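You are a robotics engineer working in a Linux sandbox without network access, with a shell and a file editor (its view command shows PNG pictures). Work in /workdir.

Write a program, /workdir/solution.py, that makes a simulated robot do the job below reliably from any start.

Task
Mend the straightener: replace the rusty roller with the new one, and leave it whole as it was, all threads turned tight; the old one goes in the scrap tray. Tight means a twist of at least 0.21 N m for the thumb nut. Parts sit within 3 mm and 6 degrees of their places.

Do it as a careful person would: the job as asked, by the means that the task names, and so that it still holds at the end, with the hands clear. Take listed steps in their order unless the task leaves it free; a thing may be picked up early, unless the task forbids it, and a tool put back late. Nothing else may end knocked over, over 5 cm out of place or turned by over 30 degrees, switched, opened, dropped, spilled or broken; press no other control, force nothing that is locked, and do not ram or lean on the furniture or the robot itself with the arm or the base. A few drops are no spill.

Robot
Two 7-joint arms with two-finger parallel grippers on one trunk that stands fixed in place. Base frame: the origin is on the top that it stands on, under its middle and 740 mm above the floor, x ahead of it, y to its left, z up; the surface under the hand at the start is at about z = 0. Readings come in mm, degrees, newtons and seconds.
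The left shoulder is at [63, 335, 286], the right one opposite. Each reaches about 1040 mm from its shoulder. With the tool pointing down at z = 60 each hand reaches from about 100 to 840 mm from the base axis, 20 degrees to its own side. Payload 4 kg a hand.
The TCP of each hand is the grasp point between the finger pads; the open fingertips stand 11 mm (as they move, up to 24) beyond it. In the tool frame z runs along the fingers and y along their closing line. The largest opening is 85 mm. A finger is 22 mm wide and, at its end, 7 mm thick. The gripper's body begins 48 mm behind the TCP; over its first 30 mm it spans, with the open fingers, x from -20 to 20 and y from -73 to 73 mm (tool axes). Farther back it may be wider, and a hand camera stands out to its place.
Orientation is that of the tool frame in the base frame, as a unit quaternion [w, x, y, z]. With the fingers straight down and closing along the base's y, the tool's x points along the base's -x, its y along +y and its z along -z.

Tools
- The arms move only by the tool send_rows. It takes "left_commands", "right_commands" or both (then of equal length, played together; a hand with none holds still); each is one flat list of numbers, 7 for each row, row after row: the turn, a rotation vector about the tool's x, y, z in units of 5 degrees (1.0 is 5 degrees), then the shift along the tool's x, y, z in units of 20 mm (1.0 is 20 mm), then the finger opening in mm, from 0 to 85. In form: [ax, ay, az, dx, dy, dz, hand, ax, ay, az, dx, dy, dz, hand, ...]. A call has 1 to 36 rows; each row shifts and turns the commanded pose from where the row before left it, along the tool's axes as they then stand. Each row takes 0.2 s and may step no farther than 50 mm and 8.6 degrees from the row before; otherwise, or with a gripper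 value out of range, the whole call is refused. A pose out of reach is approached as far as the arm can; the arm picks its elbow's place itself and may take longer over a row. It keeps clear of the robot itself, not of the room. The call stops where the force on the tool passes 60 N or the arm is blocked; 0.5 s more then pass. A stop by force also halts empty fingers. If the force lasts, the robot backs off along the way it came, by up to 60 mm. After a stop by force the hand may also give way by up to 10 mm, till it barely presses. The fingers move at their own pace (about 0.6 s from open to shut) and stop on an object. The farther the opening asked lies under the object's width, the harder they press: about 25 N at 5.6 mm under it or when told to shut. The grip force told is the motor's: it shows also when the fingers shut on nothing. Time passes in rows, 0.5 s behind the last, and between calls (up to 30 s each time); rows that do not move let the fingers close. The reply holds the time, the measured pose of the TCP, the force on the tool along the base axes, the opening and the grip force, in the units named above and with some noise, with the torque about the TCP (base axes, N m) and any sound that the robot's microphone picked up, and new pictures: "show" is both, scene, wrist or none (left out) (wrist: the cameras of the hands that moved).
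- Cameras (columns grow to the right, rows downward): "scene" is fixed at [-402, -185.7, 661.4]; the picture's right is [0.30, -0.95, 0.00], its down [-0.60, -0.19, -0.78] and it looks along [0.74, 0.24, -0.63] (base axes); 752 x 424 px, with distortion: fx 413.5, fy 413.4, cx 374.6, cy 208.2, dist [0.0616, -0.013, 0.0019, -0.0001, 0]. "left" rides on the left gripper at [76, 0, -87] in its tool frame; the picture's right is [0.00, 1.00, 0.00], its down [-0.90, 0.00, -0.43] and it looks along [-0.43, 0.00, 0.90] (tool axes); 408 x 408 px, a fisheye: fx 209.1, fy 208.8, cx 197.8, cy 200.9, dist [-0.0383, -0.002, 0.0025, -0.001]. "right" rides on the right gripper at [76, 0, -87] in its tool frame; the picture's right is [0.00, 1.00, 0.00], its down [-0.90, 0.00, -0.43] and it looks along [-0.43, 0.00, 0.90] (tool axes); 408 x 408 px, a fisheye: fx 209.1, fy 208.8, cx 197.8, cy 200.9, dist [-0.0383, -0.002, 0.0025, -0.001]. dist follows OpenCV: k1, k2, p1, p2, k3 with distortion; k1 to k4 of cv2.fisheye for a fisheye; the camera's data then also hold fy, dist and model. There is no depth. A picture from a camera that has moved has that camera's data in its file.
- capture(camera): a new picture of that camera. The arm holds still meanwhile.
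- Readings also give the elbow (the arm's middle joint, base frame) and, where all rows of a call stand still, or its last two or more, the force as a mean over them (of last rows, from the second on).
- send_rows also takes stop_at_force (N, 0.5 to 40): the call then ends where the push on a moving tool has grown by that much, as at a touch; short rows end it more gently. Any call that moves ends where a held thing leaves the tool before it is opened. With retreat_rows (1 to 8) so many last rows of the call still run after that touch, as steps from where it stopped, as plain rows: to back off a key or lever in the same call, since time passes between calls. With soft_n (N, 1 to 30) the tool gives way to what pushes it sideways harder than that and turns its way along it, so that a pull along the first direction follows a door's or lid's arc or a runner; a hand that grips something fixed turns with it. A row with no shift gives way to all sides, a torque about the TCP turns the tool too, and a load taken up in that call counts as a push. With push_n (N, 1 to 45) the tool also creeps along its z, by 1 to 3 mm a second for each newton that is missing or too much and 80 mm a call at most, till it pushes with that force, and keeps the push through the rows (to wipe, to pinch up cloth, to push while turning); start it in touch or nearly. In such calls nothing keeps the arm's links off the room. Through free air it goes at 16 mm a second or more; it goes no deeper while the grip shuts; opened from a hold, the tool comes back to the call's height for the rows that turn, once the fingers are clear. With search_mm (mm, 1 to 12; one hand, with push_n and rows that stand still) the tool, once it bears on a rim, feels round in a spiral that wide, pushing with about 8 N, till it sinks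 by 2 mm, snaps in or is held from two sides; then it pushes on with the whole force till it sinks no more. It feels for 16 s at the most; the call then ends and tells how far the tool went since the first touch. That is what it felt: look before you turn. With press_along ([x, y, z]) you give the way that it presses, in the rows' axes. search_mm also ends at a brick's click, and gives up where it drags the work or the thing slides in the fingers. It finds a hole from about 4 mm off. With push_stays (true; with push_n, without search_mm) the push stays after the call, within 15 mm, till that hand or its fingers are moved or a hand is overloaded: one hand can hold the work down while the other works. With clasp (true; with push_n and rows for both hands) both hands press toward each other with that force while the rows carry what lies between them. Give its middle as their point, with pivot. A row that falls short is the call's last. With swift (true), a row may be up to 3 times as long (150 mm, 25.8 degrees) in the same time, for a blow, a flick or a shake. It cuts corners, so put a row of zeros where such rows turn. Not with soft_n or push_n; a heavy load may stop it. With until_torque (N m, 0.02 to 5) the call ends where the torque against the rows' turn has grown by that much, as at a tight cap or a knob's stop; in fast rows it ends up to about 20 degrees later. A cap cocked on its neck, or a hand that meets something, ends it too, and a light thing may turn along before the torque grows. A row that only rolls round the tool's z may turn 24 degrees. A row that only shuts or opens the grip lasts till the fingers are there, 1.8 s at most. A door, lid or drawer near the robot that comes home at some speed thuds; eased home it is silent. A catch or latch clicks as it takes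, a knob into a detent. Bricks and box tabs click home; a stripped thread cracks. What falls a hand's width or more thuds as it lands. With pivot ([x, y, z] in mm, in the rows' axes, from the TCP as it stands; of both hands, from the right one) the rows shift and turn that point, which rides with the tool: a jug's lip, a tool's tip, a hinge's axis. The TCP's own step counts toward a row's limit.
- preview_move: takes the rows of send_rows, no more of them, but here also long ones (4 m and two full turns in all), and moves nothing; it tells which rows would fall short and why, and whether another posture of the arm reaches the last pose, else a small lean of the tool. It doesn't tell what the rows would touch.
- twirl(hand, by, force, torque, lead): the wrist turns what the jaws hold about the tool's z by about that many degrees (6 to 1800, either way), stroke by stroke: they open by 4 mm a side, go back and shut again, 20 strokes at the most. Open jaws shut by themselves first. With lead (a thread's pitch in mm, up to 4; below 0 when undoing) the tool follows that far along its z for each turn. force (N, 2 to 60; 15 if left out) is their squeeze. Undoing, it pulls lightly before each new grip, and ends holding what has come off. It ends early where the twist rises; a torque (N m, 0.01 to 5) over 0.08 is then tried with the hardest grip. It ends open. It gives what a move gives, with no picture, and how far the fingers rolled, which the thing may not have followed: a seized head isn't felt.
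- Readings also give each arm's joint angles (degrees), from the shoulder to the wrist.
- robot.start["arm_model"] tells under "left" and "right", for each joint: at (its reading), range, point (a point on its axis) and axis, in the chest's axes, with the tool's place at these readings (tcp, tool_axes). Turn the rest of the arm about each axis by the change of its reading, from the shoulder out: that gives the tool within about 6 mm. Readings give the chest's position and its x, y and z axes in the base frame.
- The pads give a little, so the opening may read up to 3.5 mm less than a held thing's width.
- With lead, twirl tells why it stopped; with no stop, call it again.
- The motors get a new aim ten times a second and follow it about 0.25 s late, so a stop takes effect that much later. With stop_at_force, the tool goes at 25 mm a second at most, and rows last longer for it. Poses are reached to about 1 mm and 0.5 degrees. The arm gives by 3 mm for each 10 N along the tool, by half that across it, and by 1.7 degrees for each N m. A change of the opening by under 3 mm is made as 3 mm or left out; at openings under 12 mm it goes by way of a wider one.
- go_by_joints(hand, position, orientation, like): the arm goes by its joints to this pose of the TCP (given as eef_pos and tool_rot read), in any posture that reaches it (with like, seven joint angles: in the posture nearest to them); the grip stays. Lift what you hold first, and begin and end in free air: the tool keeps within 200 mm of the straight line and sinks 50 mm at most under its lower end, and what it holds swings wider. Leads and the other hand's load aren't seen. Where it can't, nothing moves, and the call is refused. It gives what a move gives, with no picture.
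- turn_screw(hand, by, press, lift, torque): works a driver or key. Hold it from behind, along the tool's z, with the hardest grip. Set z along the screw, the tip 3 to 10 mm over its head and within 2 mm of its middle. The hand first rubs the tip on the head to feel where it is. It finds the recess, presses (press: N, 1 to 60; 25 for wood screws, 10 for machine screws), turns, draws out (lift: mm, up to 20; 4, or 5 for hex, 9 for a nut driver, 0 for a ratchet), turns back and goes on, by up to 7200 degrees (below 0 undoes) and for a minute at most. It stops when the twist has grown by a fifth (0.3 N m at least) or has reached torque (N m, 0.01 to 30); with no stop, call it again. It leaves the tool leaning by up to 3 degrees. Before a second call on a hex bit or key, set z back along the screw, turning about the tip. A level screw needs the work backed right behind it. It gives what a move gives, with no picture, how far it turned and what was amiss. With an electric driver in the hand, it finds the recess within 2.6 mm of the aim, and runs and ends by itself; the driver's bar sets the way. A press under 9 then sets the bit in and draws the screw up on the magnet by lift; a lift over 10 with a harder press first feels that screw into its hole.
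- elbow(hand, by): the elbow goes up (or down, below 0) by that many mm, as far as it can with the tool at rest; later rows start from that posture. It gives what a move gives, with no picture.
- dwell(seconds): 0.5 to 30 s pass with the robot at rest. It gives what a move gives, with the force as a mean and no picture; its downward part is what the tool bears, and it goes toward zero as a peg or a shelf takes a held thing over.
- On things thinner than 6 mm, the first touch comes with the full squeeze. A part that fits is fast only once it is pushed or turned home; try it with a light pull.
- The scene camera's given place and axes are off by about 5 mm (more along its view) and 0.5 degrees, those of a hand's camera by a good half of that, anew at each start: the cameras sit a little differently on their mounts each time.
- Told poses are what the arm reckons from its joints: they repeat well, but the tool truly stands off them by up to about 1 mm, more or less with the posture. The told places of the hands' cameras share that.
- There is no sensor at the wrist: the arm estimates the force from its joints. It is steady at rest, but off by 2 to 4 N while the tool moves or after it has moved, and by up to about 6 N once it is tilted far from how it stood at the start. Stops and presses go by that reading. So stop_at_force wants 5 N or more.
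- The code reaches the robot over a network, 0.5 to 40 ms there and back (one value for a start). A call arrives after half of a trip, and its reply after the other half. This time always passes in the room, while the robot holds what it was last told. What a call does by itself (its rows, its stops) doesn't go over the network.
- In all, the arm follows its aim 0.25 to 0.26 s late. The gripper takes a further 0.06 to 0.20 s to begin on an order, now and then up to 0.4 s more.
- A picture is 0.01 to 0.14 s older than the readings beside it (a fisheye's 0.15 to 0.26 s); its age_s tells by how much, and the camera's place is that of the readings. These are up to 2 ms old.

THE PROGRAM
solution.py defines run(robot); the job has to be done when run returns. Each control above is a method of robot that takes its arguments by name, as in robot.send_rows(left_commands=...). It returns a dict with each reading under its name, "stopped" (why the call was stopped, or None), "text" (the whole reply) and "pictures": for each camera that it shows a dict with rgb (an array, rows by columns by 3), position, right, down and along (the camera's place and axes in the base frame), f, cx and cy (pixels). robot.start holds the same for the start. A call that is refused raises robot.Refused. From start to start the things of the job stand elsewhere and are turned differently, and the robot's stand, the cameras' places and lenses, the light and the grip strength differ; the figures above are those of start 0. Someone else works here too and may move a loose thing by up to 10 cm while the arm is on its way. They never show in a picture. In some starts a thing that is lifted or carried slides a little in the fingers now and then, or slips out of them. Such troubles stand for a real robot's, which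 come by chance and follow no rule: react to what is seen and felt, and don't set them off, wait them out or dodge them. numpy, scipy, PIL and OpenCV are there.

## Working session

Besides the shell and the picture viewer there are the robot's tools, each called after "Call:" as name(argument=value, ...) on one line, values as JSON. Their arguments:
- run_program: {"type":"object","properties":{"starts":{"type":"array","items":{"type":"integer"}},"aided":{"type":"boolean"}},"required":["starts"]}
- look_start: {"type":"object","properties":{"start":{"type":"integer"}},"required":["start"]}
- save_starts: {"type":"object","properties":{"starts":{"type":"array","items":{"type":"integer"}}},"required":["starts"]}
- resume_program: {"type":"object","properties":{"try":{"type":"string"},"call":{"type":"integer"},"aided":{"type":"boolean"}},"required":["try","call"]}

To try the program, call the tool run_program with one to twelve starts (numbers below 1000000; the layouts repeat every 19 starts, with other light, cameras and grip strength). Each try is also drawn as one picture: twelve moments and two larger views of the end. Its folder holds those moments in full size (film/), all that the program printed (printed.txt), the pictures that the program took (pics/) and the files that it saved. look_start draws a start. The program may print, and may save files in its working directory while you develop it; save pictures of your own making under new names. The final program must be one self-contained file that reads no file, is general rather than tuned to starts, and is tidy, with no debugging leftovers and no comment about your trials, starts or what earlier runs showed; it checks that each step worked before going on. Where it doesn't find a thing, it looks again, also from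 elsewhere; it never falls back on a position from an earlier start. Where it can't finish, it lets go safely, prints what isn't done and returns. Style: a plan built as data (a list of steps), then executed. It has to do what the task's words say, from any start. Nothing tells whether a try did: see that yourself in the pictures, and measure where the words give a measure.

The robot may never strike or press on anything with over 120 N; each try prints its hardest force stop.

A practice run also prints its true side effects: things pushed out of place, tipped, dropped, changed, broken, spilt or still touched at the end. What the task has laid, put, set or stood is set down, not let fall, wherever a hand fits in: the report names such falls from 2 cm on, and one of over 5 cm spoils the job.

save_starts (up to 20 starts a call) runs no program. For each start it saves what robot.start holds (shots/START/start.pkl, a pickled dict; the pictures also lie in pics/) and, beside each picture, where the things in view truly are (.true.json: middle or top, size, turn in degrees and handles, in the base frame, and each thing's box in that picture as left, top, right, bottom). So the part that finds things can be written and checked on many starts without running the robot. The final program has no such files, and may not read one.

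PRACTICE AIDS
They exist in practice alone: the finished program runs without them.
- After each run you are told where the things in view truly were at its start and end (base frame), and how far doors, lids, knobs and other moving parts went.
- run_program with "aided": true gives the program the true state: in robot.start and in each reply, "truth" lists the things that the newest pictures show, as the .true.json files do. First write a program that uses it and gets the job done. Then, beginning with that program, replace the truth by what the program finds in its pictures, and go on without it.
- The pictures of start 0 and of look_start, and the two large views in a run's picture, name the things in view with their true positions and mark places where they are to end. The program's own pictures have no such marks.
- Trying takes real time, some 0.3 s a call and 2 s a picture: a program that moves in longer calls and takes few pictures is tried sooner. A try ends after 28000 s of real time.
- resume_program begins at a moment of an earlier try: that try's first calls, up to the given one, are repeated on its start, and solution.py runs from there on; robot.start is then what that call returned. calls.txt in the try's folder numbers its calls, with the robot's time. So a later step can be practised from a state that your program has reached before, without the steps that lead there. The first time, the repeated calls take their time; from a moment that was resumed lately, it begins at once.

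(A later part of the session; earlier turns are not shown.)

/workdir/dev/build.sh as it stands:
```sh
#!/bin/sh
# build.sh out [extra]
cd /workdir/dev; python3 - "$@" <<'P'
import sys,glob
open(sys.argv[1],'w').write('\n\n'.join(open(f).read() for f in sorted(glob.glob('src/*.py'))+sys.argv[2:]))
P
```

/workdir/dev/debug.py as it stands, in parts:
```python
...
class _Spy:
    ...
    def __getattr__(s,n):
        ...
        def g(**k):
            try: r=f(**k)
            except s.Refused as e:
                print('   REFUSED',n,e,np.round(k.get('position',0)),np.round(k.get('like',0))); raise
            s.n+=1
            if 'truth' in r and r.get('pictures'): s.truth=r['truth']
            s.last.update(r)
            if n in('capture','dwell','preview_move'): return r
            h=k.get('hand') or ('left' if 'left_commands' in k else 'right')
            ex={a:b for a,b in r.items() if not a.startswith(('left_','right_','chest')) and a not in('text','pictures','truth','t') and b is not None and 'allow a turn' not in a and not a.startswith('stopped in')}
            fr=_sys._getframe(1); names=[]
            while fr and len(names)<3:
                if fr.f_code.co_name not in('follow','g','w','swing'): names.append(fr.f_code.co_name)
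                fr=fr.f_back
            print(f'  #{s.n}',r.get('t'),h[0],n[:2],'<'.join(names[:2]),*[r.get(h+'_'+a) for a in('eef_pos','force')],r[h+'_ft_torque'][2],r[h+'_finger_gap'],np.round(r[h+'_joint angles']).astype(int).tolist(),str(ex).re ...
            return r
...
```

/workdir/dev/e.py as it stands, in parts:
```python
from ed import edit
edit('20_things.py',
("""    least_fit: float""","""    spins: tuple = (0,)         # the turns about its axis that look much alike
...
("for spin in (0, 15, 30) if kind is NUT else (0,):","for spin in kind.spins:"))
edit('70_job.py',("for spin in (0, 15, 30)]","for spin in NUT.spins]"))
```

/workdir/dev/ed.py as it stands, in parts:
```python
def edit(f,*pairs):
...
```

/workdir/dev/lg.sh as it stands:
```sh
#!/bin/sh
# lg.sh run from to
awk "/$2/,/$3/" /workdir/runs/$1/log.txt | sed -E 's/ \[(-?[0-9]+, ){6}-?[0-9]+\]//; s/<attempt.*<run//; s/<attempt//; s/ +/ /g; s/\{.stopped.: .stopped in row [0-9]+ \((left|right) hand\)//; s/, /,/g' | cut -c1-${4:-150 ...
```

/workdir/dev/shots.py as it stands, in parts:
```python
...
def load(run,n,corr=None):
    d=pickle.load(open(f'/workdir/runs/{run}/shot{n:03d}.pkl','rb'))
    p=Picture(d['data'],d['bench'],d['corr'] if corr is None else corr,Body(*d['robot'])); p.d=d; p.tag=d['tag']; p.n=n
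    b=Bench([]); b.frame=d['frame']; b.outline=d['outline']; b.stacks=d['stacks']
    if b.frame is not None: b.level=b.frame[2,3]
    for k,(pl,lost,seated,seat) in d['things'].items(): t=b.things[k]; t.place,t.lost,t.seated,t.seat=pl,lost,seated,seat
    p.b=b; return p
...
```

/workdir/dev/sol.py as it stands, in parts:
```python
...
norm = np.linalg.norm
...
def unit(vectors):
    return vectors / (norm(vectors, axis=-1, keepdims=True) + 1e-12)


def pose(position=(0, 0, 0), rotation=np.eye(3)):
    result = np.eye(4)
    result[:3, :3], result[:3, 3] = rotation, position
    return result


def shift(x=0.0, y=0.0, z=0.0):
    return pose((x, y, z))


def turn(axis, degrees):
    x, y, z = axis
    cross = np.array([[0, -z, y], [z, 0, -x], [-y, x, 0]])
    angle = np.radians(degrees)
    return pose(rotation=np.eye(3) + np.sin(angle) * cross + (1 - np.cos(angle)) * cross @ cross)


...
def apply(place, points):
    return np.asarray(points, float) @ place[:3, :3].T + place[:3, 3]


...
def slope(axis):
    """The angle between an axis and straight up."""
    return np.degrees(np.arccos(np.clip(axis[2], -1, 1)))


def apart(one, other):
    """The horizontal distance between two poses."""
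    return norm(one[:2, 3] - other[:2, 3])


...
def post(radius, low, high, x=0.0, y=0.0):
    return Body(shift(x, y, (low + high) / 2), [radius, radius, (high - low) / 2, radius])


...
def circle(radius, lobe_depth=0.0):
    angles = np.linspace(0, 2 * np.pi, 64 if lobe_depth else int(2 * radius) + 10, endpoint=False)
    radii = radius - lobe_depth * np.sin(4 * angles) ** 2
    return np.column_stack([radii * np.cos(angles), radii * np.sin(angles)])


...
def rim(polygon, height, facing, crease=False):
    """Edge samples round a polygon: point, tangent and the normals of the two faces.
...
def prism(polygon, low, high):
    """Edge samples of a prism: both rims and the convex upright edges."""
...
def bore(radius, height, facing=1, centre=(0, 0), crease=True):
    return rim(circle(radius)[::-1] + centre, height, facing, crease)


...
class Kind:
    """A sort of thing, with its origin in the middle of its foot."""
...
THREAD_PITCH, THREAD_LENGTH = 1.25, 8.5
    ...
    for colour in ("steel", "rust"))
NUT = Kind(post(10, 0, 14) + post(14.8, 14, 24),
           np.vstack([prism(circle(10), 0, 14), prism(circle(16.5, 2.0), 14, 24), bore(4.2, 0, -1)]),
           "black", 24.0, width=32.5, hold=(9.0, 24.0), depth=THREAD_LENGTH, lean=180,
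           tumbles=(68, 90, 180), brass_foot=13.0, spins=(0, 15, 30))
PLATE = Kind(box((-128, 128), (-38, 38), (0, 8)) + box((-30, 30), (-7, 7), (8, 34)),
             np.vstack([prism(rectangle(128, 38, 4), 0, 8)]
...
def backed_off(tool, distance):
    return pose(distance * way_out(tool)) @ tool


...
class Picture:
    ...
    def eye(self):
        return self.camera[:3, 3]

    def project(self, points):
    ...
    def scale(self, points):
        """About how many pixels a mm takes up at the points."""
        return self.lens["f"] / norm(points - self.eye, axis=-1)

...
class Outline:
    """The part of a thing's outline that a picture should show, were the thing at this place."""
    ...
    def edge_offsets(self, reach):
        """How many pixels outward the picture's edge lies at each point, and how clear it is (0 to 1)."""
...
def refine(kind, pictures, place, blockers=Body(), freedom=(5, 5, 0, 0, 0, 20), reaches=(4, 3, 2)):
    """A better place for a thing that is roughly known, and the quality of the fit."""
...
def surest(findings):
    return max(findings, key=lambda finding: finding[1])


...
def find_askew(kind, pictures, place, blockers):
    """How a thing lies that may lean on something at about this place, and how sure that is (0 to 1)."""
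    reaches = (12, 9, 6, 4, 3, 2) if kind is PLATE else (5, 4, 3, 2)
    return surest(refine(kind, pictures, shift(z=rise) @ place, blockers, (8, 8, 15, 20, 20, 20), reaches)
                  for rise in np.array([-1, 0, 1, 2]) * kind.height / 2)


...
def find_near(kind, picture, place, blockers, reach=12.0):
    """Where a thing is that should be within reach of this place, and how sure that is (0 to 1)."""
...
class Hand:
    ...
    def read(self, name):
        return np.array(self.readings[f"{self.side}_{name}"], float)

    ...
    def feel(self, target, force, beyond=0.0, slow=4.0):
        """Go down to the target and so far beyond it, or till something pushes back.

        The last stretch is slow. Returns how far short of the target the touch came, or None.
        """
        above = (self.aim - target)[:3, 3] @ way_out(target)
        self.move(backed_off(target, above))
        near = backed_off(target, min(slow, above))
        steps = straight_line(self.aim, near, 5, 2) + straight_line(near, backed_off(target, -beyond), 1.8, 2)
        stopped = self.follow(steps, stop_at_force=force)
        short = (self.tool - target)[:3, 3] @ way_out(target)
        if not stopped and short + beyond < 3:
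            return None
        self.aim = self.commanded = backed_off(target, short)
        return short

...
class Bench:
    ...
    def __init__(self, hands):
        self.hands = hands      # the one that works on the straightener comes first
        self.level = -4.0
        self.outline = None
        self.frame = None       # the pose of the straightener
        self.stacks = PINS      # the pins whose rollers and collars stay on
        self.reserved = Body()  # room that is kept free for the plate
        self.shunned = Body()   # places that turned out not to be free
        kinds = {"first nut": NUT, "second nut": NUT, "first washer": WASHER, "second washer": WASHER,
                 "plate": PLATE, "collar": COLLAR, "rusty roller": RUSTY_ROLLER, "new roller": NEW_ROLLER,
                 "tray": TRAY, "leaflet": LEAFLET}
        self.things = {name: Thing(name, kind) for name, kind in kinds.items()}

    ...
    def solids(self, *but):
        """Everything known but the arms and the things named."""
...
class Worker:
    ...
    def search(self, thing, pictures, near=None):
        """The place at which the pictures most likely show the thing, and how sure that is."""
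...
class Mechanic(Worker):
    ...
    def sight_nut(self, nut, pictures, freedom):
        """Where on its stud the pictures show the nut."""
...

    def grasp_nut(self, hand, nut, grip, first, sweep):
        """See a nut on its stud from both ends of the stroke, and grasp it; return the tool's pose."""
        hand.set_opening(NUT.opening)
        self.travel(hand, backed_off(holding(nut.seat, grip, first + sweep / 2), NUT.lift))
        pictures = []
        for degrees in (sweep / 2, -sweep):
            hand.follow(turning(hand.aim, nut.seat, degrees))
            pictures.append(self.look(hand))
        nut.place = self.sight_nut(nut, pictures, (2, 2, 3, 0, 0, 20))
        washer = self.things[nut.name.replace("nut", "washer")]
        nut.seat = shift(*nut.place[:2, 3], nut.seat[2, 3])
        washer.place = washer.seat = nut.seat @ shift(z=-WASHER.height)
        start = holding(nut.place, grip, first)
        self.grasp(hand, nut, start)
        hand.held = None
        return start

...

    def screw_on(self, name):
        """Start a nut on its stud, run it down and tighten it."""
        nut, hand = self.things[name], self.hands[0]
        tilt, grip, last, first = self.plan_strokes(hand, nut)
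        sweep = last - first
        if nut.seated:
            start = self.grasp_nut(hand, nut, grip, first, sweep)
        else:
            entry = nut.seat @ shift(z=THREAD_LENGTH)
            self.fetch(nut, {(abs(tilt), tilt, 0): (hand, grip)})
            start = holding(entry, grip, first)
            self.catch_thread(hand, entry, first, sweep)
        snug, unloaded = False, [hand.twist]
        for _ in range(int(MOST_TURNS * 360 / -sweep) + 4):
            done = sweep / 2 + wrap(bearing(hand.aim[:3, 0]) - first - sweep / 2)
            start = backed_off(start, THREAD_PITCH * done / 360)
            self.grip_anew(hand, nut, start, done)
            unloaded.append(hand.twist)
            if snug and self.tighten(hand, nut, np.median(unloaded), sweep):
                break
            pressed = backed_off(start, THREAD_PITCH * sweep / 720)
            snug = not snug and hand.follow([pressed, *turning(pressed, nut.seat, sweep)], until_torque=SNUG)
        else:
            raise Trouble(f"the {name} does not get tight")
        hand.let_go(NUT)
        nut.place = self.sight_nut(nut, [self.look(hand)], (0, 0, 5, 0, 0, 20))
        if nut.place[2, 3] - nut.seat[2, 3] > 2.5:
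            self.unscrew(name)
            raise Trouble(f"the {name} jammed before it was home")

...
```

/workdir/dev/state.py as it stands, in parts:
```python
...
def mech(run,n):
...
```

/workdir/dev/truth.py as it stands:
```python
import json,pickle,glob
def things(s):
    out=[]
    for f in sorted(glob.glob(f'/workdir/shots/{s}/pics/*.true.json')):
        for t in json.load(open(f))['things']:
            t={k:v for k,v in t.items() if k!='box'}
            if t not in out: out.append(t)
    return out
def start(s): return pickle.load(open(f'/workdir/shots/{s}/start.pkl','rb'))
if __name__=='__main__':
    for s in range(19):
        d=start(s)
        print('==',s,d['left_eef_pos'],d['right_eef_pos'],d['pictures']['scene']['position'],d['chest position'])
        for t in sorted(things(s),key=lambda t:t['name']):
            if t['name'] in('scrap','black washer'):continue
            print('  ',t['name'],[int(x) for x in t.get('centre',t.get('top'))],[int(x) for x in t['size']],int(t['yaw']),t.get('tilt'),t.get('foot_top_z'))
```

View /workdir/dev/v.png

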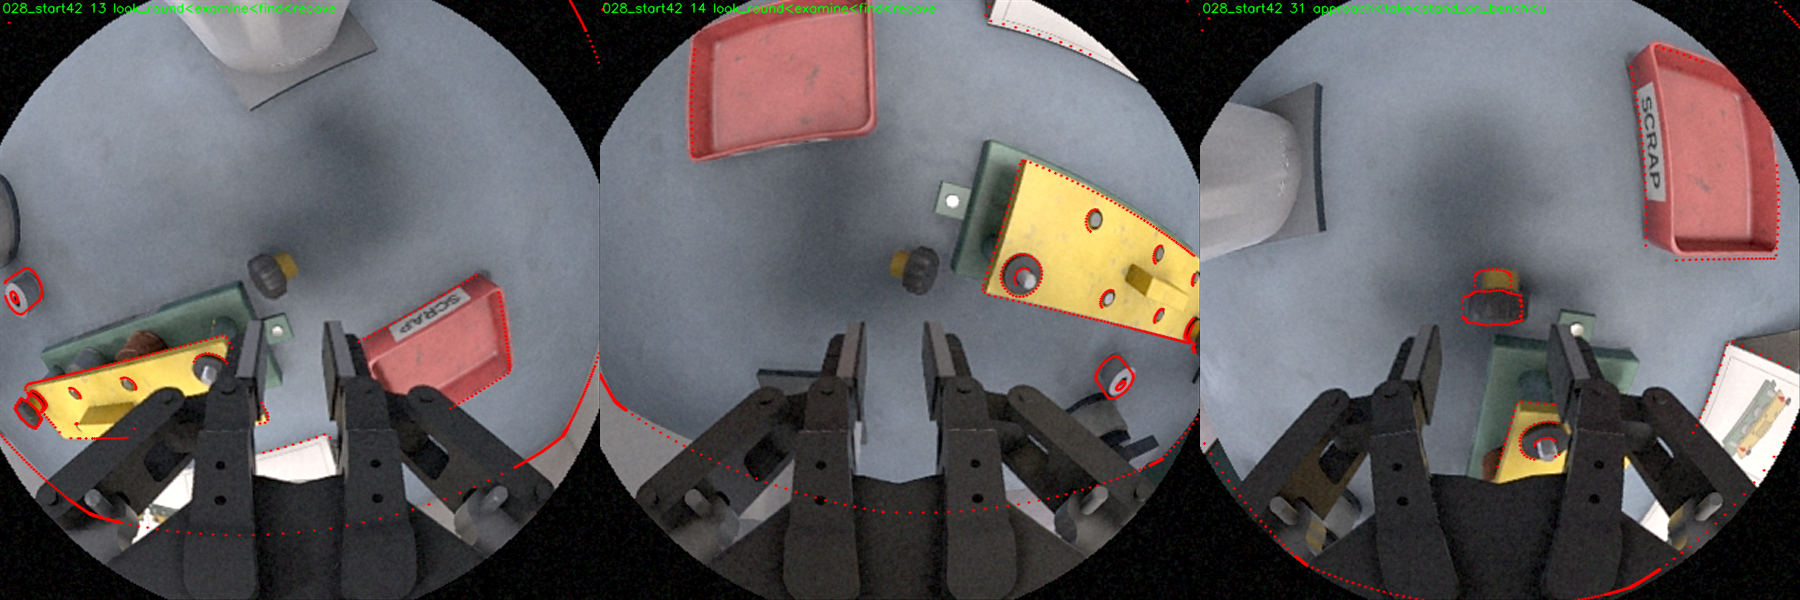

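```bash
cd /workdir/dev && cat shots.py && grep -l "head pan" ../runs/02[5-8]*/log.txt | tr '\n' ' '; cat > t2.py <<'E'
from state import *
ims=[]
for run,ns in(('028_start42',(13,14,17,18,29,30,31,32)),):
    for n in ns:
        p=load(run,n); T=[t for t in p.d['truth'] if t['name']=='thumb nut'][0]
        c=np.array(T['centre']); q=p.project(c); s=p.scale(c); half=28*s
        M=np.array([[450/(2*half),0,0],[0,450/(2*half),0]]); M[:,2]=225-q*450/(2*half)
        im=cv2.warpAffine(np.ascontiguousarray(p.lens['rgb']),M,(450,450),flags=cv2.INTER_CUBIC)
        im=np.uint8(np.clip(im*1.7,0,255)); ims.append(im); print(n,T,p.eye)
cv2.imwrite('v.png',np.vstack([np.hstack(ims[:4]),np.hstack(ims[4:])])[...,::-1])
E
python3 t2.py
```

```text
from sol import *; from viz import *; import pickle,glob,time,sys
np.set_printoptions(suppress=True,linewidth=200,precision=2)
def load(run,n,corr=None):
    d=pickle.load(open(f'/workdir/runs/{run}/shot{n:03d}.pkl','rb'))
    p=Picture(d['data'],d['bench'],d['corr'] if corr is None else corr,Body(*d['robot'])); p.d=d; p.tag=d['tag']; p.n=n
    b=Bench([]); b.frame=d['frame']; b.outline=d['outline']; b.stacks=d['stacks']
    if b.frame is not None: b.level=b.frame[2,3]
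    for k,(pl,lost,seated,seat) in d['things'].items(): t=b.things[k]; t.place,t.lost,t.seated,t.seat=pl,lost,seated,seat
    p.b=b; return p
def every(run): return [load(run,int(f[-7:-4])) for f in sorted(glob.glob(f'/workdir/runs/{run}/shot???.pkl'))]
../runs/025_start12/log.txt ../runs/026_start22/log.txt ../runs/027_start22/log.txt ../runs/028_start41/log.txt 13 {'name': 'thumb nut', 'centre': [221.0, 236.0, 6.0], 'size': [33.0, 33.0, 28.0], 'yaw': 164.0, 'tilt': 59, 'foot_top_z': [-18.0, 31.0]} [159.14 288.04 206.66]
14 {'name': 'thumb nut', 'centre': [221.0, 236.0, 6.0], 'size': [33.0, 33.0, 28.0], 'yaw': 164.0, 'tilt': 59, 'foot_top_z': [-18.0, 31.0]} [298.01 249.61 205.87]
17 {'name': 'thumb nut', 'centre': [221.0, 236.0, 6.0], 'size': [33.0, 33.0, 28.0], 'yaw': 164.0, 'tilt': 59, 'foot_top_z': [-18.0, 31.0]} [158.64 288.24 206.06]
18 {'name': 'thumb nut', 'centre': [221.0, 236.0, 6.0], 'size': [33.0, 33.0, 28.0], 'yaw': 164.0, 'tilt': 59, 'foot_top_z': [-18.0, 31.0]} [297.21 250.7  205.86]
29 {'name': 'thumb nut', 'centre': [221.0, 236.0, 6.0], 'size': [33.0, 33.0, 28.0], 'yaw': 164.0, 'tilt': 59, 'foot_top_z': [-18.0, 31.0]} [370.8 223.8 192.3]
30 {'name': 'thumb nut', 'centre': [221.0, 236.0, 6.0], 'size': [33.0, 33.0, 28.0], 'yaw': 164.0, 'tilt': 59, 'foot_top_z': [-18.0, 31.0]} [291.5  97.5 191.3]
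31 {'name': 'thumb nut', 'centre': [221.0, 236.0, 6.0], 'size': [33.0, 33.0, 28.0], 'yaw': 164.0, 'tilt': 59, 'foot_top_z': [-18.0, 31.0]} [217.9  290.32 165.37]
32 {'name': 'thumb nut', 'centre': [195.0, 278.0, 32.0], 'size': [33.0, 33.0, 28.0], 'yaw': 55.0, 'tilt': 8, 'foot_top_z': [16.0, 48.0]} [313.73 235.67  61.25]
```

View /workdir/dev/v.png

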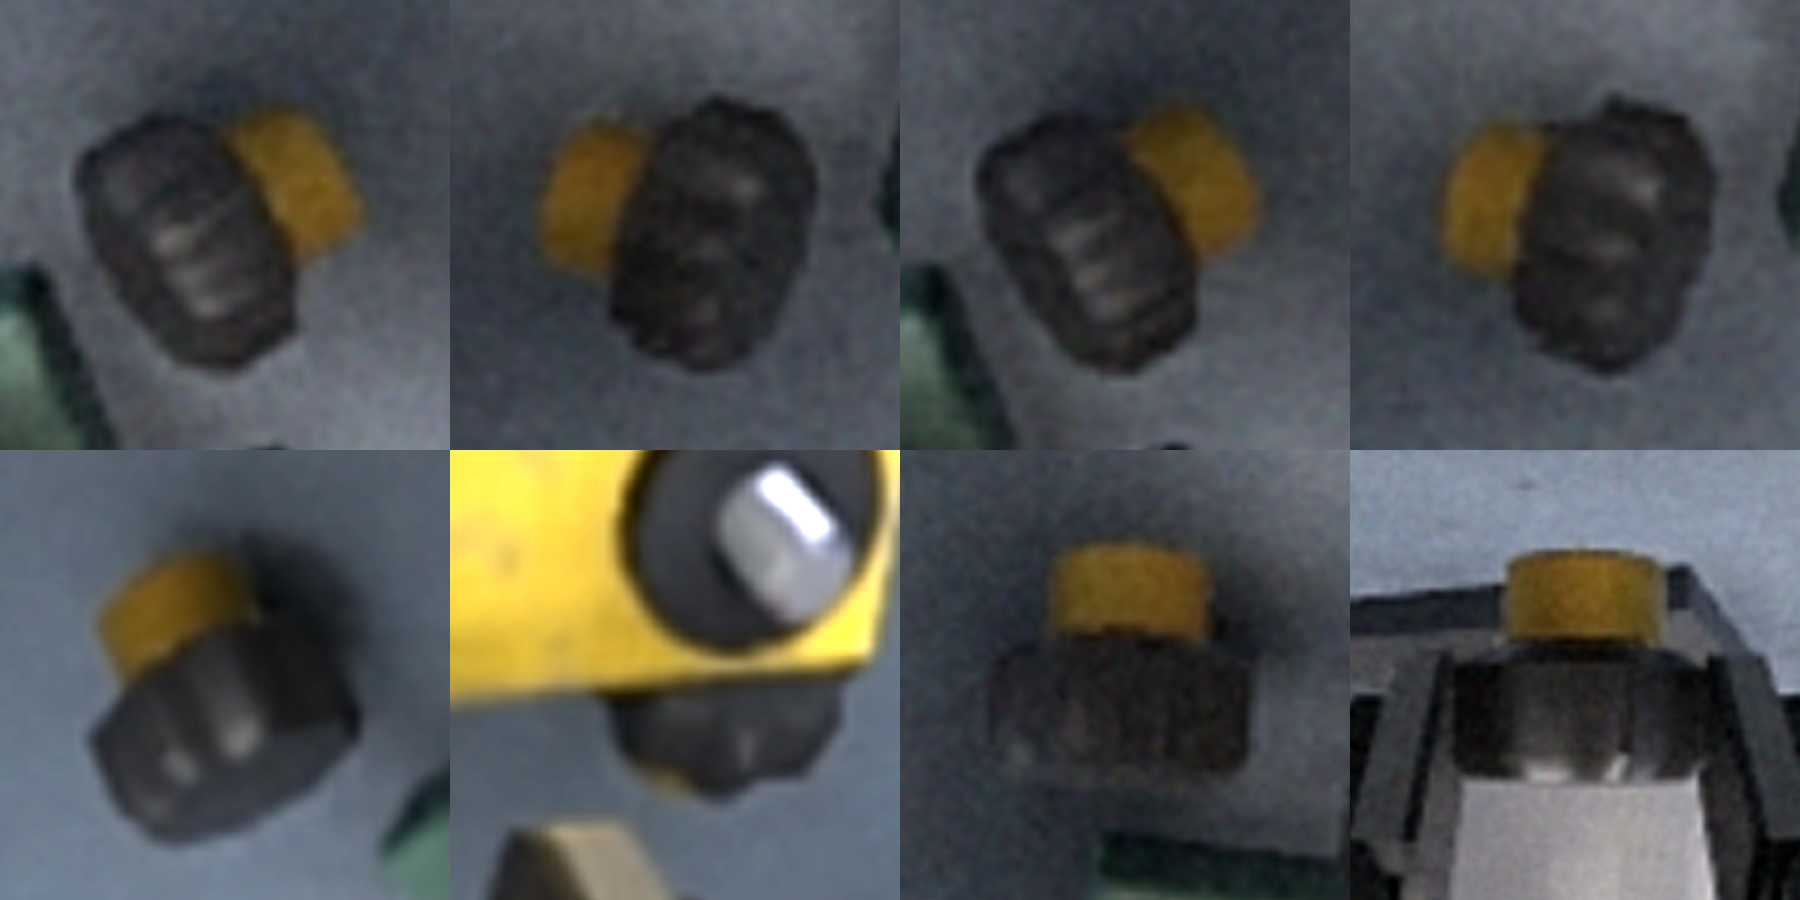

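```bash
cd /workdir/dev && cat > nutfit.py <<'E'
from state import *
cases=[]
for r in sorted(glob.glob('../runs/0[12]*')):
    run=os.path.basename(r)
    for f in sorted(glob.glob(r+'/shot???.pkl')):
        try: d=pickle.load(open(f,'rb'))
        except Exception: continue
        if not isinstance(d,dict) or d.get('camera','scene')=='scene' or not d.get('truth') or 'things' not in d or d.get('frame') is None or np.allclose(d['corr'],np.eye(4)): continue
        for t in d['truth']:
            if t['name']=='thumb nut' and norm(np.array(d['data']['position'])-t['centre'])<240:
                cases.append((run,int(f[-7:-4]),t,d['tag']))
pickle.dump(cases,open('nutcases.pkl','wb'))
print(len(cases))
for c in cases:
    if c[2]['tilt']>10: print(c[0],c[1],c[2]['centre'],c[2]['tilt'],c[2]['yaw'],c[3][:20])
E
python3 nutfit.py
```

```text
2971
018_start3 75 [303.0, 37.0, 13.0] 90 -158.0 approach<take<fetch<
018_start3 76 [303.0, 37.0, 13.0] 90 -158.0 approach<take<fetch<
018_start3 79 [303.0, 37.0, 13.0] 90 -158.0 approach<take<fetch<
018_start3 82 [303.0, 37.0, 13.0] 90 -158.0 approach<take<fetch<
018_start3 85 [303.0, 37.0, 13.0] 90 -158.0 approach<take<fetch<
018_start3 88 [302.0, 38.0, 13.0] 90 -158.0 approach<take<fetch<
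023_start11 18 [161.0, 281.0, 6.0] 180 -141.0 views<find<recover<a
023_start11 20 [161.0, 281.0, 6.0] 180 -141.0 approach<take<stand_
023_start11 21 [161.0, 281.0, 6.0] 180 -141.0 measure_grip<take<st
023_start11 22 [161.0, 281.0, 6.0] 180 -141.0 measure_grip<hover<s
023_start11 23 [161.0, 281.0, 6.0] 180 -141.0 release<set_down<sta
023_start11 26 [161.0, 281.0, 6.0] 180 -141.0 measure_grip<hover<s
023_start11 27 [161.0, 281.0, 6.0] 180 -141.0 release<set_down<uns
023_start11 38 [161.0, 281.0, 6.0] 180 -141.0 measure_grip<take<st
023_start11 42 [161.0, 281.0, 6.0] 180 -141.0 approach<take<stand_
023_start11 43 [161.0, 281.0, 6.0] 180 -141.0 measure_grip<take<st
023_start11 44 [161.0, 281.0, 6.0] 180 -141.0 measure_grip<hover<s
023_start11 45 [161.0, 281.0, 6.0] 180 -141.0 release<set_down<sta
023_start11 46 [161.0, 281.0, 6.0] 180 -141.0 approach<take<fetch<
023_start11 47 [161.0, 281.0, 6.0] 180 -141.0 measure_grip<take<fe
023_start11 49 [161.0, 281.0, 6.0] 180 -141.0 views<find<recover<a
023_start11 51 [161.0, 281.0, 6.0] 180 -141.0 approach<take<fetch<
023_start11 52 [161.0, 281.0, 6.0] 180 -141.0 measure_grip<take<fe
023_start11 54 [161.0, 281.0, 6.0] 180 -141.0 views<find<recover<a
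023_start11 56 [161.0, 281.0, 6.0] 180 -141.0 approach<take<fetch<
023_start11 57 [161.0, 281.0, 6.0] 180 -141.0 measure_grip<take<fe
024_start15 13 [298.0, 372.0, 10.0] 90 -5.0 look_round<examine<f
024_start15 14 [298.0, 372.0, 10.0] 90 -5.0 look_round<examine<f
024_start15 15 [298.0, 372.0, 10.0] 90 -5.0 approach<take<stand_
024_start15 30 [319.0, 275.0, 8.0] 180 -8.0 look_round<examine<f
024_start15 31 [319.0, 275.0, 8.0] 180 -8.0 look_round<examine<f
026_start24 20 [316.0, 83.0, 7.0] 90 147.0 look_round<examine<f
026_start24 21 [316.0, 83.0, 7.0] 90 147.0 look_round<examine<f
028_start42 13 [221.0, 236.0, 6.0] 59 164.0 look_round<examine<f
028_start42 14 [221.0, 236.0, 6.0] 59 164.0 look_round<examine<f
028_start42 17 [221.0, 236.0, 6.0] 59 164.0 look_round<examine<f
028_start42 18 [221.0, 236.0, 6.0] 59 164.0 look_round<examine<f
028_start42 21 [221.0, 236.0, 6.0] 59 164.0 look_round<examine<f
028_start42 22 [221.0, 236.0, 6.0] 59 164.0 look_round<examine<f
028_start42 25 [221.0, 236.0, 6.0] 59 164.0 look_round<examine<f
028_start42 26 [221.0, 236.0, 6.0] 59 164.0 look_round<examine<f
028_start42 29 [221.0, 236.0, 6.0] 59 164.0 look_round<examine<f
028_start42 31 [221.0, 236.0, 6.0] 59 164.0 approach<take<stand_
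```

```bash
cd /workdir/dev && cat > nutfit2.py <<'E'
from state import *
cases=pickle.load(open('nutcases.pkl','rb'))
rng=np.random.default_rng(0)
def shape(r=10,low=14,top=24,R=16.5,lobe=2.0):
    return np.vstack([prism(circle(r), 0, low), prism(circle(R, lobe), low, top), bore(4.2, 0, -1)])
up=[c for c in cases if c[0]>'025' and c[2]['tilt']==0 and c[3].startswith(('grasp_nut','approach<take<fetch<screw','release<set_down<unscrew','screw_on','measure_grip<catch','measure_grip<hover<set_down<unscrew'))]
U=[]
for i in rng.permutation(len(up)):
    run,n,t,tag=up[i]; p=load(run,n)
    th=min((p.b.things[k] for k in('first nut','second nut')),key=lambda x:norm(x.place[:3,3]-t['centre']))
    if norm(p.d['hands'][p.d['camera']][0][:2,3]-t['centre'][:2])>15: continue
    U.append((p,pose(np.array(t['centre'])-14*Z),p.b.solids(th),tag))
    if len(U)==70: break
L=[]
for run,ns in(('028_start42',(13,14,29,31)),('026_start24',(20,21)),('024_start15',(13,14,15)),('024_start15',(30,31)),('018_start3',(75,76))):
    t=[c[2] for c in cases if c[0]==run and c[1]==ns[0] and c[2]['tilt']>10][0]; ps=[load(run,n) for n in ns]
    NUT.edges=shape(low=12,top=27)
    g=surest(refine(NUT,ps,pose(t['centre'])@turn(Z,y)@turn(Y,t['tilt'])@shift(z=-14)) for y in range(0,360,20))
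    L.append((ps,g[0])); print(run,t['tilt'],t['centre'][2]-ps[0].b.level,g[1],apply(g[0],14*Z)-t['centre'])
def rms(p,pl,bl):
    o=Outline(p,NUT,pl,bl); off,cl=o.edge_offsets(2.5); return np.average(np.minimum(np.abs(off),2),weights=cl+1e-6)
for kw in [dict(),dict(low=12,top=24),dict(low=12,top=25),dict(low=12,top=26),dict(low=12,top=27),dict(low=12,top=28),dict(low=11,top=26),dict(low=13,top=26),dict(low=12,top=26,lobe=1),dict(low=12,top=26,lobe=1.5),dict(low=12,top=26,lobe=2.5),dict(low=12,top=26,R=16,lobe=1.5),dict(low=12,top=26,r=9.6)]:
    NUT.edges=shape(**kw); lo,top=kw.get('low',14),kw.get('top',24); NUT.body=post(9.6,0,lo)+post(14.3,lo,top)
    a=[]
    for p,pl,bl,tag in U:
        x,q=surest(refine(NUT,[p],pl@turn(Z,s),bl) for s in(0,15,30)); d=x[:3,3]-pl[:3,3]
        a.append((q,rms(p,x,bl),d@unit((pl[:3,3]-p.eye)*(1,1,0))))
    b=[]
    for ps,pl in L:
        x,q=surest(refine(NUT,ps,pl@turn(Z,s)) for s in(0,15,30)); b.append(q)
    print(kw,np.mean(a,0).round(3).tolist(),'min %.2f'%np.min(a,0)[0],np.array(b))
E
python3 nutfit2.py
```

```text
028_start42 59 15.403712532663462 0.5918985610749642 [-0.27 -0.02  0.  ]
026_start24 90 16.303712532663468 0.6278210545603846 [0.28 0.97 0.  ]
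024_start15 90 15.403712532663462 0.7731354586863252 [ 0.35 -0.55  0.  ]
024_start15 180 13.403712532663462 0.806712980973833 [ 1.14 -0.35  0.  ]
018_start3 90 15.603712532663465 0.5580475286883152 [-0.88 -0.74  0.  ]
{} [0.77, 0.549, -0.152] min 0.52 [0.52 0.59 0.55 0.82 0.58]
{'low': 12, 'top': 24} [0.804, 0.462, 0.231] min 0.61 [0.63 0.66 0.71 0.8  0.65]
{'low': 12, 'top': 25} [0.789, 0.534, -0.22] min 0.57 [0.67 0.69 0.82 0.8  0.6 ]
{'low': 12, 'top': 26} [0.719, 0.728, -0.801] min 0.43 [0.66 0.68 0.85 0.81 0.57]
{'low': 12, 'top': 27} [0.653, 0.829, -1.334] min 0.34 [0.6  0.63 0.78 0.81 0.57]
{'low': 12, 'top': 28} [0.624, 0.781, -1.781] min 0.33 [0.5  0.54 0.64 0.8  0.51]
{'low': 11, 'top': 26} [0.691, 0.765, -0.801] min 0.41 [0.6  0.64 0.76 0.8  0.58]
{'low': 13, 'top': 26} [0.756, 0.65, -0.858] min 0.51 [0.68 0.69 0.83 0.82 0.58]
{'low': 12, 'top': 26, 'lobe': 1} [0.637, 0.882, -1.158] min 0.40 [0.65 0.66 0.85 0.78 0.58]
{'low': 12, 'top': 26, 'lobe': 1.5} [0.685, 0.807, -0.992] min 0.40 [0.66 0.67 0.86 0.8  0.59]
{'low': 12, 'top': 26, 'lobe': 2.5} [0.748, 0.638, -0.636] min 0.50 [0.66 0.67 0.85 0.79 0.55]
{'low': 12, 'top': 26, 'R': 16, 'lobe': 1.5} [0.759, 0.668, -0.794] min 0.52 [0.69 0.69 0.89 0.81 0.57]
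{'low': 12, 'top': 26, 'r': 9.6} [0.732, 0.694, -0.826] min 0.44 [0.66 0.7  0.84 0.82 0.58]
```

```bash
cd /workdir/dev && python3 - <<'E'
s=open('nutfit2.py').read()
a=s.index('for kw in ['); b=s.index('\n',a)
s=s[:a]+"for kw in [dict(low=l,top=t,R=R,lobe=lo,r=r,cap=c) for l,t,R,lo,r,c in [(12.5,25,16,2,9.8,0),(12.5,25,16.2,2,9.8,0),(12.5,25.5,16,2,9.8,0),(13,25.5,16.2,2.2,9.8,0),(13,25,16.2,2,9.8,0),(12.5,26,16,2,9.8,0),(12.5,26,16,2.5,9.8,0),(12.5,24.5,16.2,2,9.8,1),(12.5,25,16,1.5,9.8,0),(12.5,25,16,2,9.5,0)]]:"+s[b:]
s=s.replace("lobe=2.0):","lobe=2.0,cap=0):").replace("bore(4.2, 0, -1)])","bore(4.2, 0, -1)]+[rim(circle(12.5,1),27.5,1)]*cap)").replace("print(kw,","print(*kw.values(),").replace("L.append((ps,g[0])); print","L.append((ps,g[0])); (")
s=s.replace("(run,t['tilt'],t['centre'][2]-ps[0].b.level,g[1],apply(g[0],14*Z)-t['centre'])","0)")
open('nutfit2.py','w').write(s)
E
python3 nutfit2.py
```

```text
12.5 25 16 2 9.8 0 [0.766, 0.593, -0.232] min 0.59 [0.65 0.69 0.74 0.78 0.62]
12.5 25 16.2 2 9.8 0 [0.793, 0.498, -0.257] min 0.61 [0.66 0.7  0.76 0.8  0.64]
12.5 25.5 16 2 9.8 0 [0.779, 0.539, -0.442] min 0.61 [0.67 0.71 0.8  0.78 0.61]
13 25.5 16.2 2.2 9.8 0 [0.788, 0.508, -0.542] min 0.59 [0.65 0.69 0.76 0.79 0.62]
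13 25 16.2 2 9.8 0 [0.79, 0.505, -0.344] min 0.60 [0.64 0.69 0.72 0.8  0.64]
12.5 26 16 2 9.8 0 [0.78, 0.55, -0.676] min 0.59 [0.68 0.7  0.83 0.78 0.61]
12.5 26 16 2.5 9.8 0 [0.761, 0.58, -0.576] min 0.57 [0.67 0.68 0.82 0.74 0.61]
12.5 24.5 16.2 2 9.8 1 [0.635, 0.784, 0.088] min 0.51 [0.64 0.7  0.73 0.79 0.62]
12.5 25 16 1.5 9.8 0 [0.796, 0.518, -0.274] min 0.63 [0.68 0.72 0.8  0.81 0.64]
12.5 25 16 2 9.5 0 [0.77, 0.6, -0.252] min 0.59 [0.65 0.7  0.73 0.78 0.62]
```

```bash
cd /workdir/dev && python3 - <<'E'
from ed import edit
edit('20_things.py',
("NUT = Kind(post(10, 0, 14)","PLATE = Kind(",'''NUT = Kind(post(10, 0, 12.5) + post(14.7, 12.5, 25),
           np.vstack([prism(circle(10), 0, 12.5), prism(circle(16.2, 1.7), 12.5, 25), bore(4.2, 0, -1)]),
           "black", 25.0, width=32.5, hold=(9.0, 25.0), depth=THREAD_LENGTH, lean=180,
           tumbles=(60, 90, 180), brass_foot=11.0, spins=(0, 15, 30))
'''))
edit('50_hand.py',
("""        self.aim = self.commanded = backed_off(target, short)
        return short""","""        self.aim = backed_off(target, short)
        if stopped:
            self.commanded = self.aim
        return short"""))
E
./build.sh sol.py; cat > t3.py <<'E'
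from state import *
for run,first,pair in(('028_start42',12,(13,14)),('028_start42',15,(17,18)),('026_start24',19,(20,21)),('024_start15',12,(13,14)),('024_start15',29,(30,31))):
    m=mech(run,first); nut=[t for t in m.things.values() if t.kind is NUT and t.lost][0]; nut.fallen=True
    ps=[load(run,n) for n in pair]; T=[t for t in ps[0].d['truth'] if t['name']=='thumb nut' and t['tilt']>10][0]
    t0=time.time(); pl,s=m.search(nut,[m.p]); f=lambda pl:(apply(pl,14*Z)-T['centre'],round(slope(pl[:3,2])),T['tilt'])
    print(run,f(pl),'%.2f'%s,round(time.time()-t0))
    pl,s=m.search(nut,ps,pl); print('   ',f(pl),'%.2f'%s)
    a,q=find_askew(NUT,ps,pl,m.bench.solids(nut)); print('   ',f(a),'%.2f'%q)
E
python3 t3.py
```

```text
028_start42 (array([-0.38, -0.55,  0.16]), 60, 59) 0.73 29
    (array([-0.15, -0.77,  0.16]), 60, 59) 0.82
    (array([-0.63, -0.98, -0.94]), 58, 59) 0.88
028_start42 (array([-0.12, -0.5 ,  0.16]), 60, 59) 0.73 31
    (array([-0.15, -0.98,  0.16]), 60, 59) 0.81
    (array([-0.62, -1.01, -0.6 ]), 58, 59) 0.89
026_start24 (array([ 0.99,  1.85, -0.1 ]), 90, 90) 0.71 35
    (array([ 0.43,  0.81, -0.1 ]), 90, 90) 0.74
    (array([ 0.5 ,  1.48, -1.24]), 88, 90) 0.78
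024_start15 (array([ 1.2 , -2.13,  0.8 ]), 90, 90) 0.81 37
    (array([ 0.94, -1.67,  0.8 ]), 90, 90) 0.80
    (array([ 0.83, -1.5 ,  0.1 ]), 86, 90) 0.91
024_start15 (array([ 1.  , -0.05, -2.4 ]), 180, 180) 0.79 40
    (array([ 0.79, -0.26, -2.4 ]), 180, 180) 0.83
    (array([ 0.85, -0.41, -1.95]), 180, 180) 0.84
```

```bash
cd /workdir/dev && cat > t4.py <<'E'
from state import *
cases=pickle.load(open('nutcases.pkl','rb')); seen=set(); A=[];B=[];C=[]
for run,n,t,tag in cases:
    if run<'026' or (run,n) in seen: continue
    seen.add((run,n))
    if tag.startswith(('screw_on','grasp_nut','approach<take<fetch<screw','release<set_down<unscrew','measure_grip<catch')):
        m=mech(run,n); h=[h for h in m.hands if h.side==m.p.d['camera']][0]
        nut=min((m.things[k] for k in('first nut','second nut')),key=lambda x:apart(x.place,h.aim))
        T=min([t for t in m.p.d['truth'] if t['name']=='thumb nut'],key=lambda t:norm(t['centre']-nut.place[:3,3]))
        if norm(T['centre']-nut.place[:3,3])>40: continue
        if tag.startswith('screw_on'): A.append(m.sight_nut(nut,[m.p],(0,0,5,0,0,20))[2,3]-nut.seat[2,3])
        elif tag.startswith('grasp_nut'):
            q=load(run,n+1)
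            if q.tag.startswith('grasp_nut'): B.append(apply(m.sight_nut(nut,[m.p,q],(2,2,3,0,0,20)),14*Z)-T['centre'])
        else:
            pl,s=find_near(NUT,m.p,nut.place,m.bench.solids(nut)); C.append((s,norm(pl[:2,3]-T['centre'][:2])))
print(len(A),np.percentile(A,[0,50,100])); print(len(B),np.percentile(B,[0,50,100],axis=0).T); print(len(C),np.percentile(C,[0,5,50,95,100],axis=0).T)
E
python3 t4.py
```

```text
60 [-2.14 -1.14 -0.36]
68 [[-1.13 -0.23  0.87]
 [-1.05  0.12  1.22]
 [-2.08 -0.88  0.38]]
186 [[0.59 0.66 0.81 0.93 0.94]
 [0.06 0.17 0.84 1.7  2.16]]
```

```bash
cd /workdir/dev && python3 - <<'E'
from ed import edit
edit('20_things.py',("post(14.7, 12.5, 25)","post(14.7, 12.5, 24.5)"),("12.5, 25), bore","12.5, 24.5), bore"),('"black", 25.0, width=32.5, hold=(9.0, 25.0)','"black", 24.5, width=32.5, hold=(9.0, 24.5)'))
edit('70_job.py',("nut.seat[2, 3] > 2.5:","nut.seat[2, 3] > 2:"))
E
./build.sh sol.py; (python3 t3.py > t3.txt &) ; python3 t4.py; sleep 150; cat t3.txt; grep -n "def grip_anew" -B3 -A3 src/70_job.py >/dev/null; ./lg.sh 028_start42 "found first nut" "STEP take off the first" 150 | head -70
```

```text
60 [-2.02 -0.7   0.06]
68 [[-1.11 -0.24  0.89]
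 [-1.04  0.06  1.21]
 [-1.6  -0.49  0.87]]
186 [[0.6  0.66 0.82 0.92 0.94]
 [0.03 0.18 0.7  1.54 2.01]]
028_start42 (array([-0.1 , -0.81,  0.16]), 60, 59) 0.69 27
    (array([-0.2 , -0.97,  0.16]), 60, 59) 0.79
    (array([-0.63, -1.2 , -0.83]), 57, 59) 0.87
028_start42 (array([-0.41,  0.48,  0.8 ]), 90, 59) 0.68 25
    (array([-0.24, -1.18,  0.16]), 60, 59) 0.79
    (array([-0.63, -1.2 , -0.37]), 57, 59) 0.88
026_start24 (array([ 1.09,  1.87, -0.1 ]), 90, 90) 0.72 29
    (array([ 0.54,  1.01, -0.1 ]), 90, 90) 0.72
    (array([ 0.63,  1.69, -1.26]), 87, 90) 0.77
024_start15 (array([ 1.11, -2.38,  0.8 ]), 90, 90) 0.81 32
    (array([ 0.82, -1.9 ,  0.8 ]), 90, 90) 0.77
    (array([ 0.75, -1.72,  0.06]), 86, 90) 0.92
024_start15 (array([ 1.06,  0.01, -2.9 ]), 180, 180) 0.79 36
    (array([ 1.01, -0.81, -2.9 ]), 180, 180) 0.83
    (array([ 0.85, -0.41, -2.09]), 180, 180) 0.84
 found first nut [217.82 246.83 -1.06] err [-3.81 1.32 0.22] tilt 53/59
 #121 527.5 r se set_opening<take [435.4,-466.6,499.9] [0.3,0.3,0.9] -0.03 46.0 
 #122 532.1 l go go<park [405.8,529.9,499.9] [0.9,0.9,-2.0] -0.09 85.2 
 #123 533.8 r se move<go [435.5,-422.0,500.0] [-0.3,0.9,-0.1] -0.12 46.0 
 #124 538.3 r go go<reach [216.5,228.6,250.3] [0.3,1.0,0.8] -0.18 46.0 
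 #125 540.0 r se move<go [216.5,228.1,70.7] [-0.9,0.4,0.9] -0.12 46.0 
 shot 31 right approach<take<stand_on_bench<unscrew
 near black moved [ 4.06 -0.01 0. ] sure 0.60
 sight first nut True [221.88 246.82 -1.06] err [0.11 1.32 0.22] tilt 53/59
 #128 542.0 r se move<feel [220.2,228.6,71.2] [-1.0,0.8,0.2] -0.01 46.0 
 #129 544.8 r se feel<grasp [220.7,228.1,28.9] [0.4,0.9,2.0] 0.15 46.0 
 #130 546.4 r se set_opening<grasp [220.6,228.1,28.9] [0.2,1.1,1.9] 0.13 32.4 
 #131 548.7 r se lift<take [220.1,228.4,71.8] [-0.7,0.5,0.7] -0.16 32.4 
 #132 551.8 r se move<go [219.9,228.0,120.6] [0.5,1.2,-0.1] -0.05 32.0 
 #133 556.5 r go go<reach [207.7,272.9,119.9] [0.2,1.0,1.5] -0.18 32.0 
 #134 557.8 r se move<go [207.4,273.2,53.5] [0.1,1.3,2.5] -0.06 32.0 
 shot 32 right measure_grip<hover<set_down<stand_on_bench
 near black moved [ 2.58 -2.11 0. ] sure 0.68
 grip first nut [16.86 1.28 29.95] err [ 3.4 -2.45 0.29] tilt 0/8
 #137 559.8 r se move<feel [205.7,274.8,55.3] [1.0,1.0,2.3] 0.07 32.0 
 #138 563.3 r se feel<set_down [177.3,287.1,26.4] [-0.8,1.3,4.3] 0.03 32.0 : touch"}
 short 1.75
 #139 565.0 r se let_go<release [206.4,275.1,54.5] [0.2,-0.3,0.7] -0.33 45.6 
 shot 33 right release<set_down<stand_on_bench<unscrew
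 near black moved [2.34 1.31 0. ] sure 0.55
 sight first nut True [170.34 289.31 -9.4 ] err [ 2.34 -0.69 -1.4 ] tilt 0/0
STEP take off the first washer
```

```bash
cd /workdir/dev && sed -i "s/not a.startswith('stopped in')/not a.startswith(('stopped in','head pan'))/" debug.py && ./build.sh ../solution.py debug.py && ./build.sh sol.py && python3 -c "import sol"
```

```text
(no output)
```

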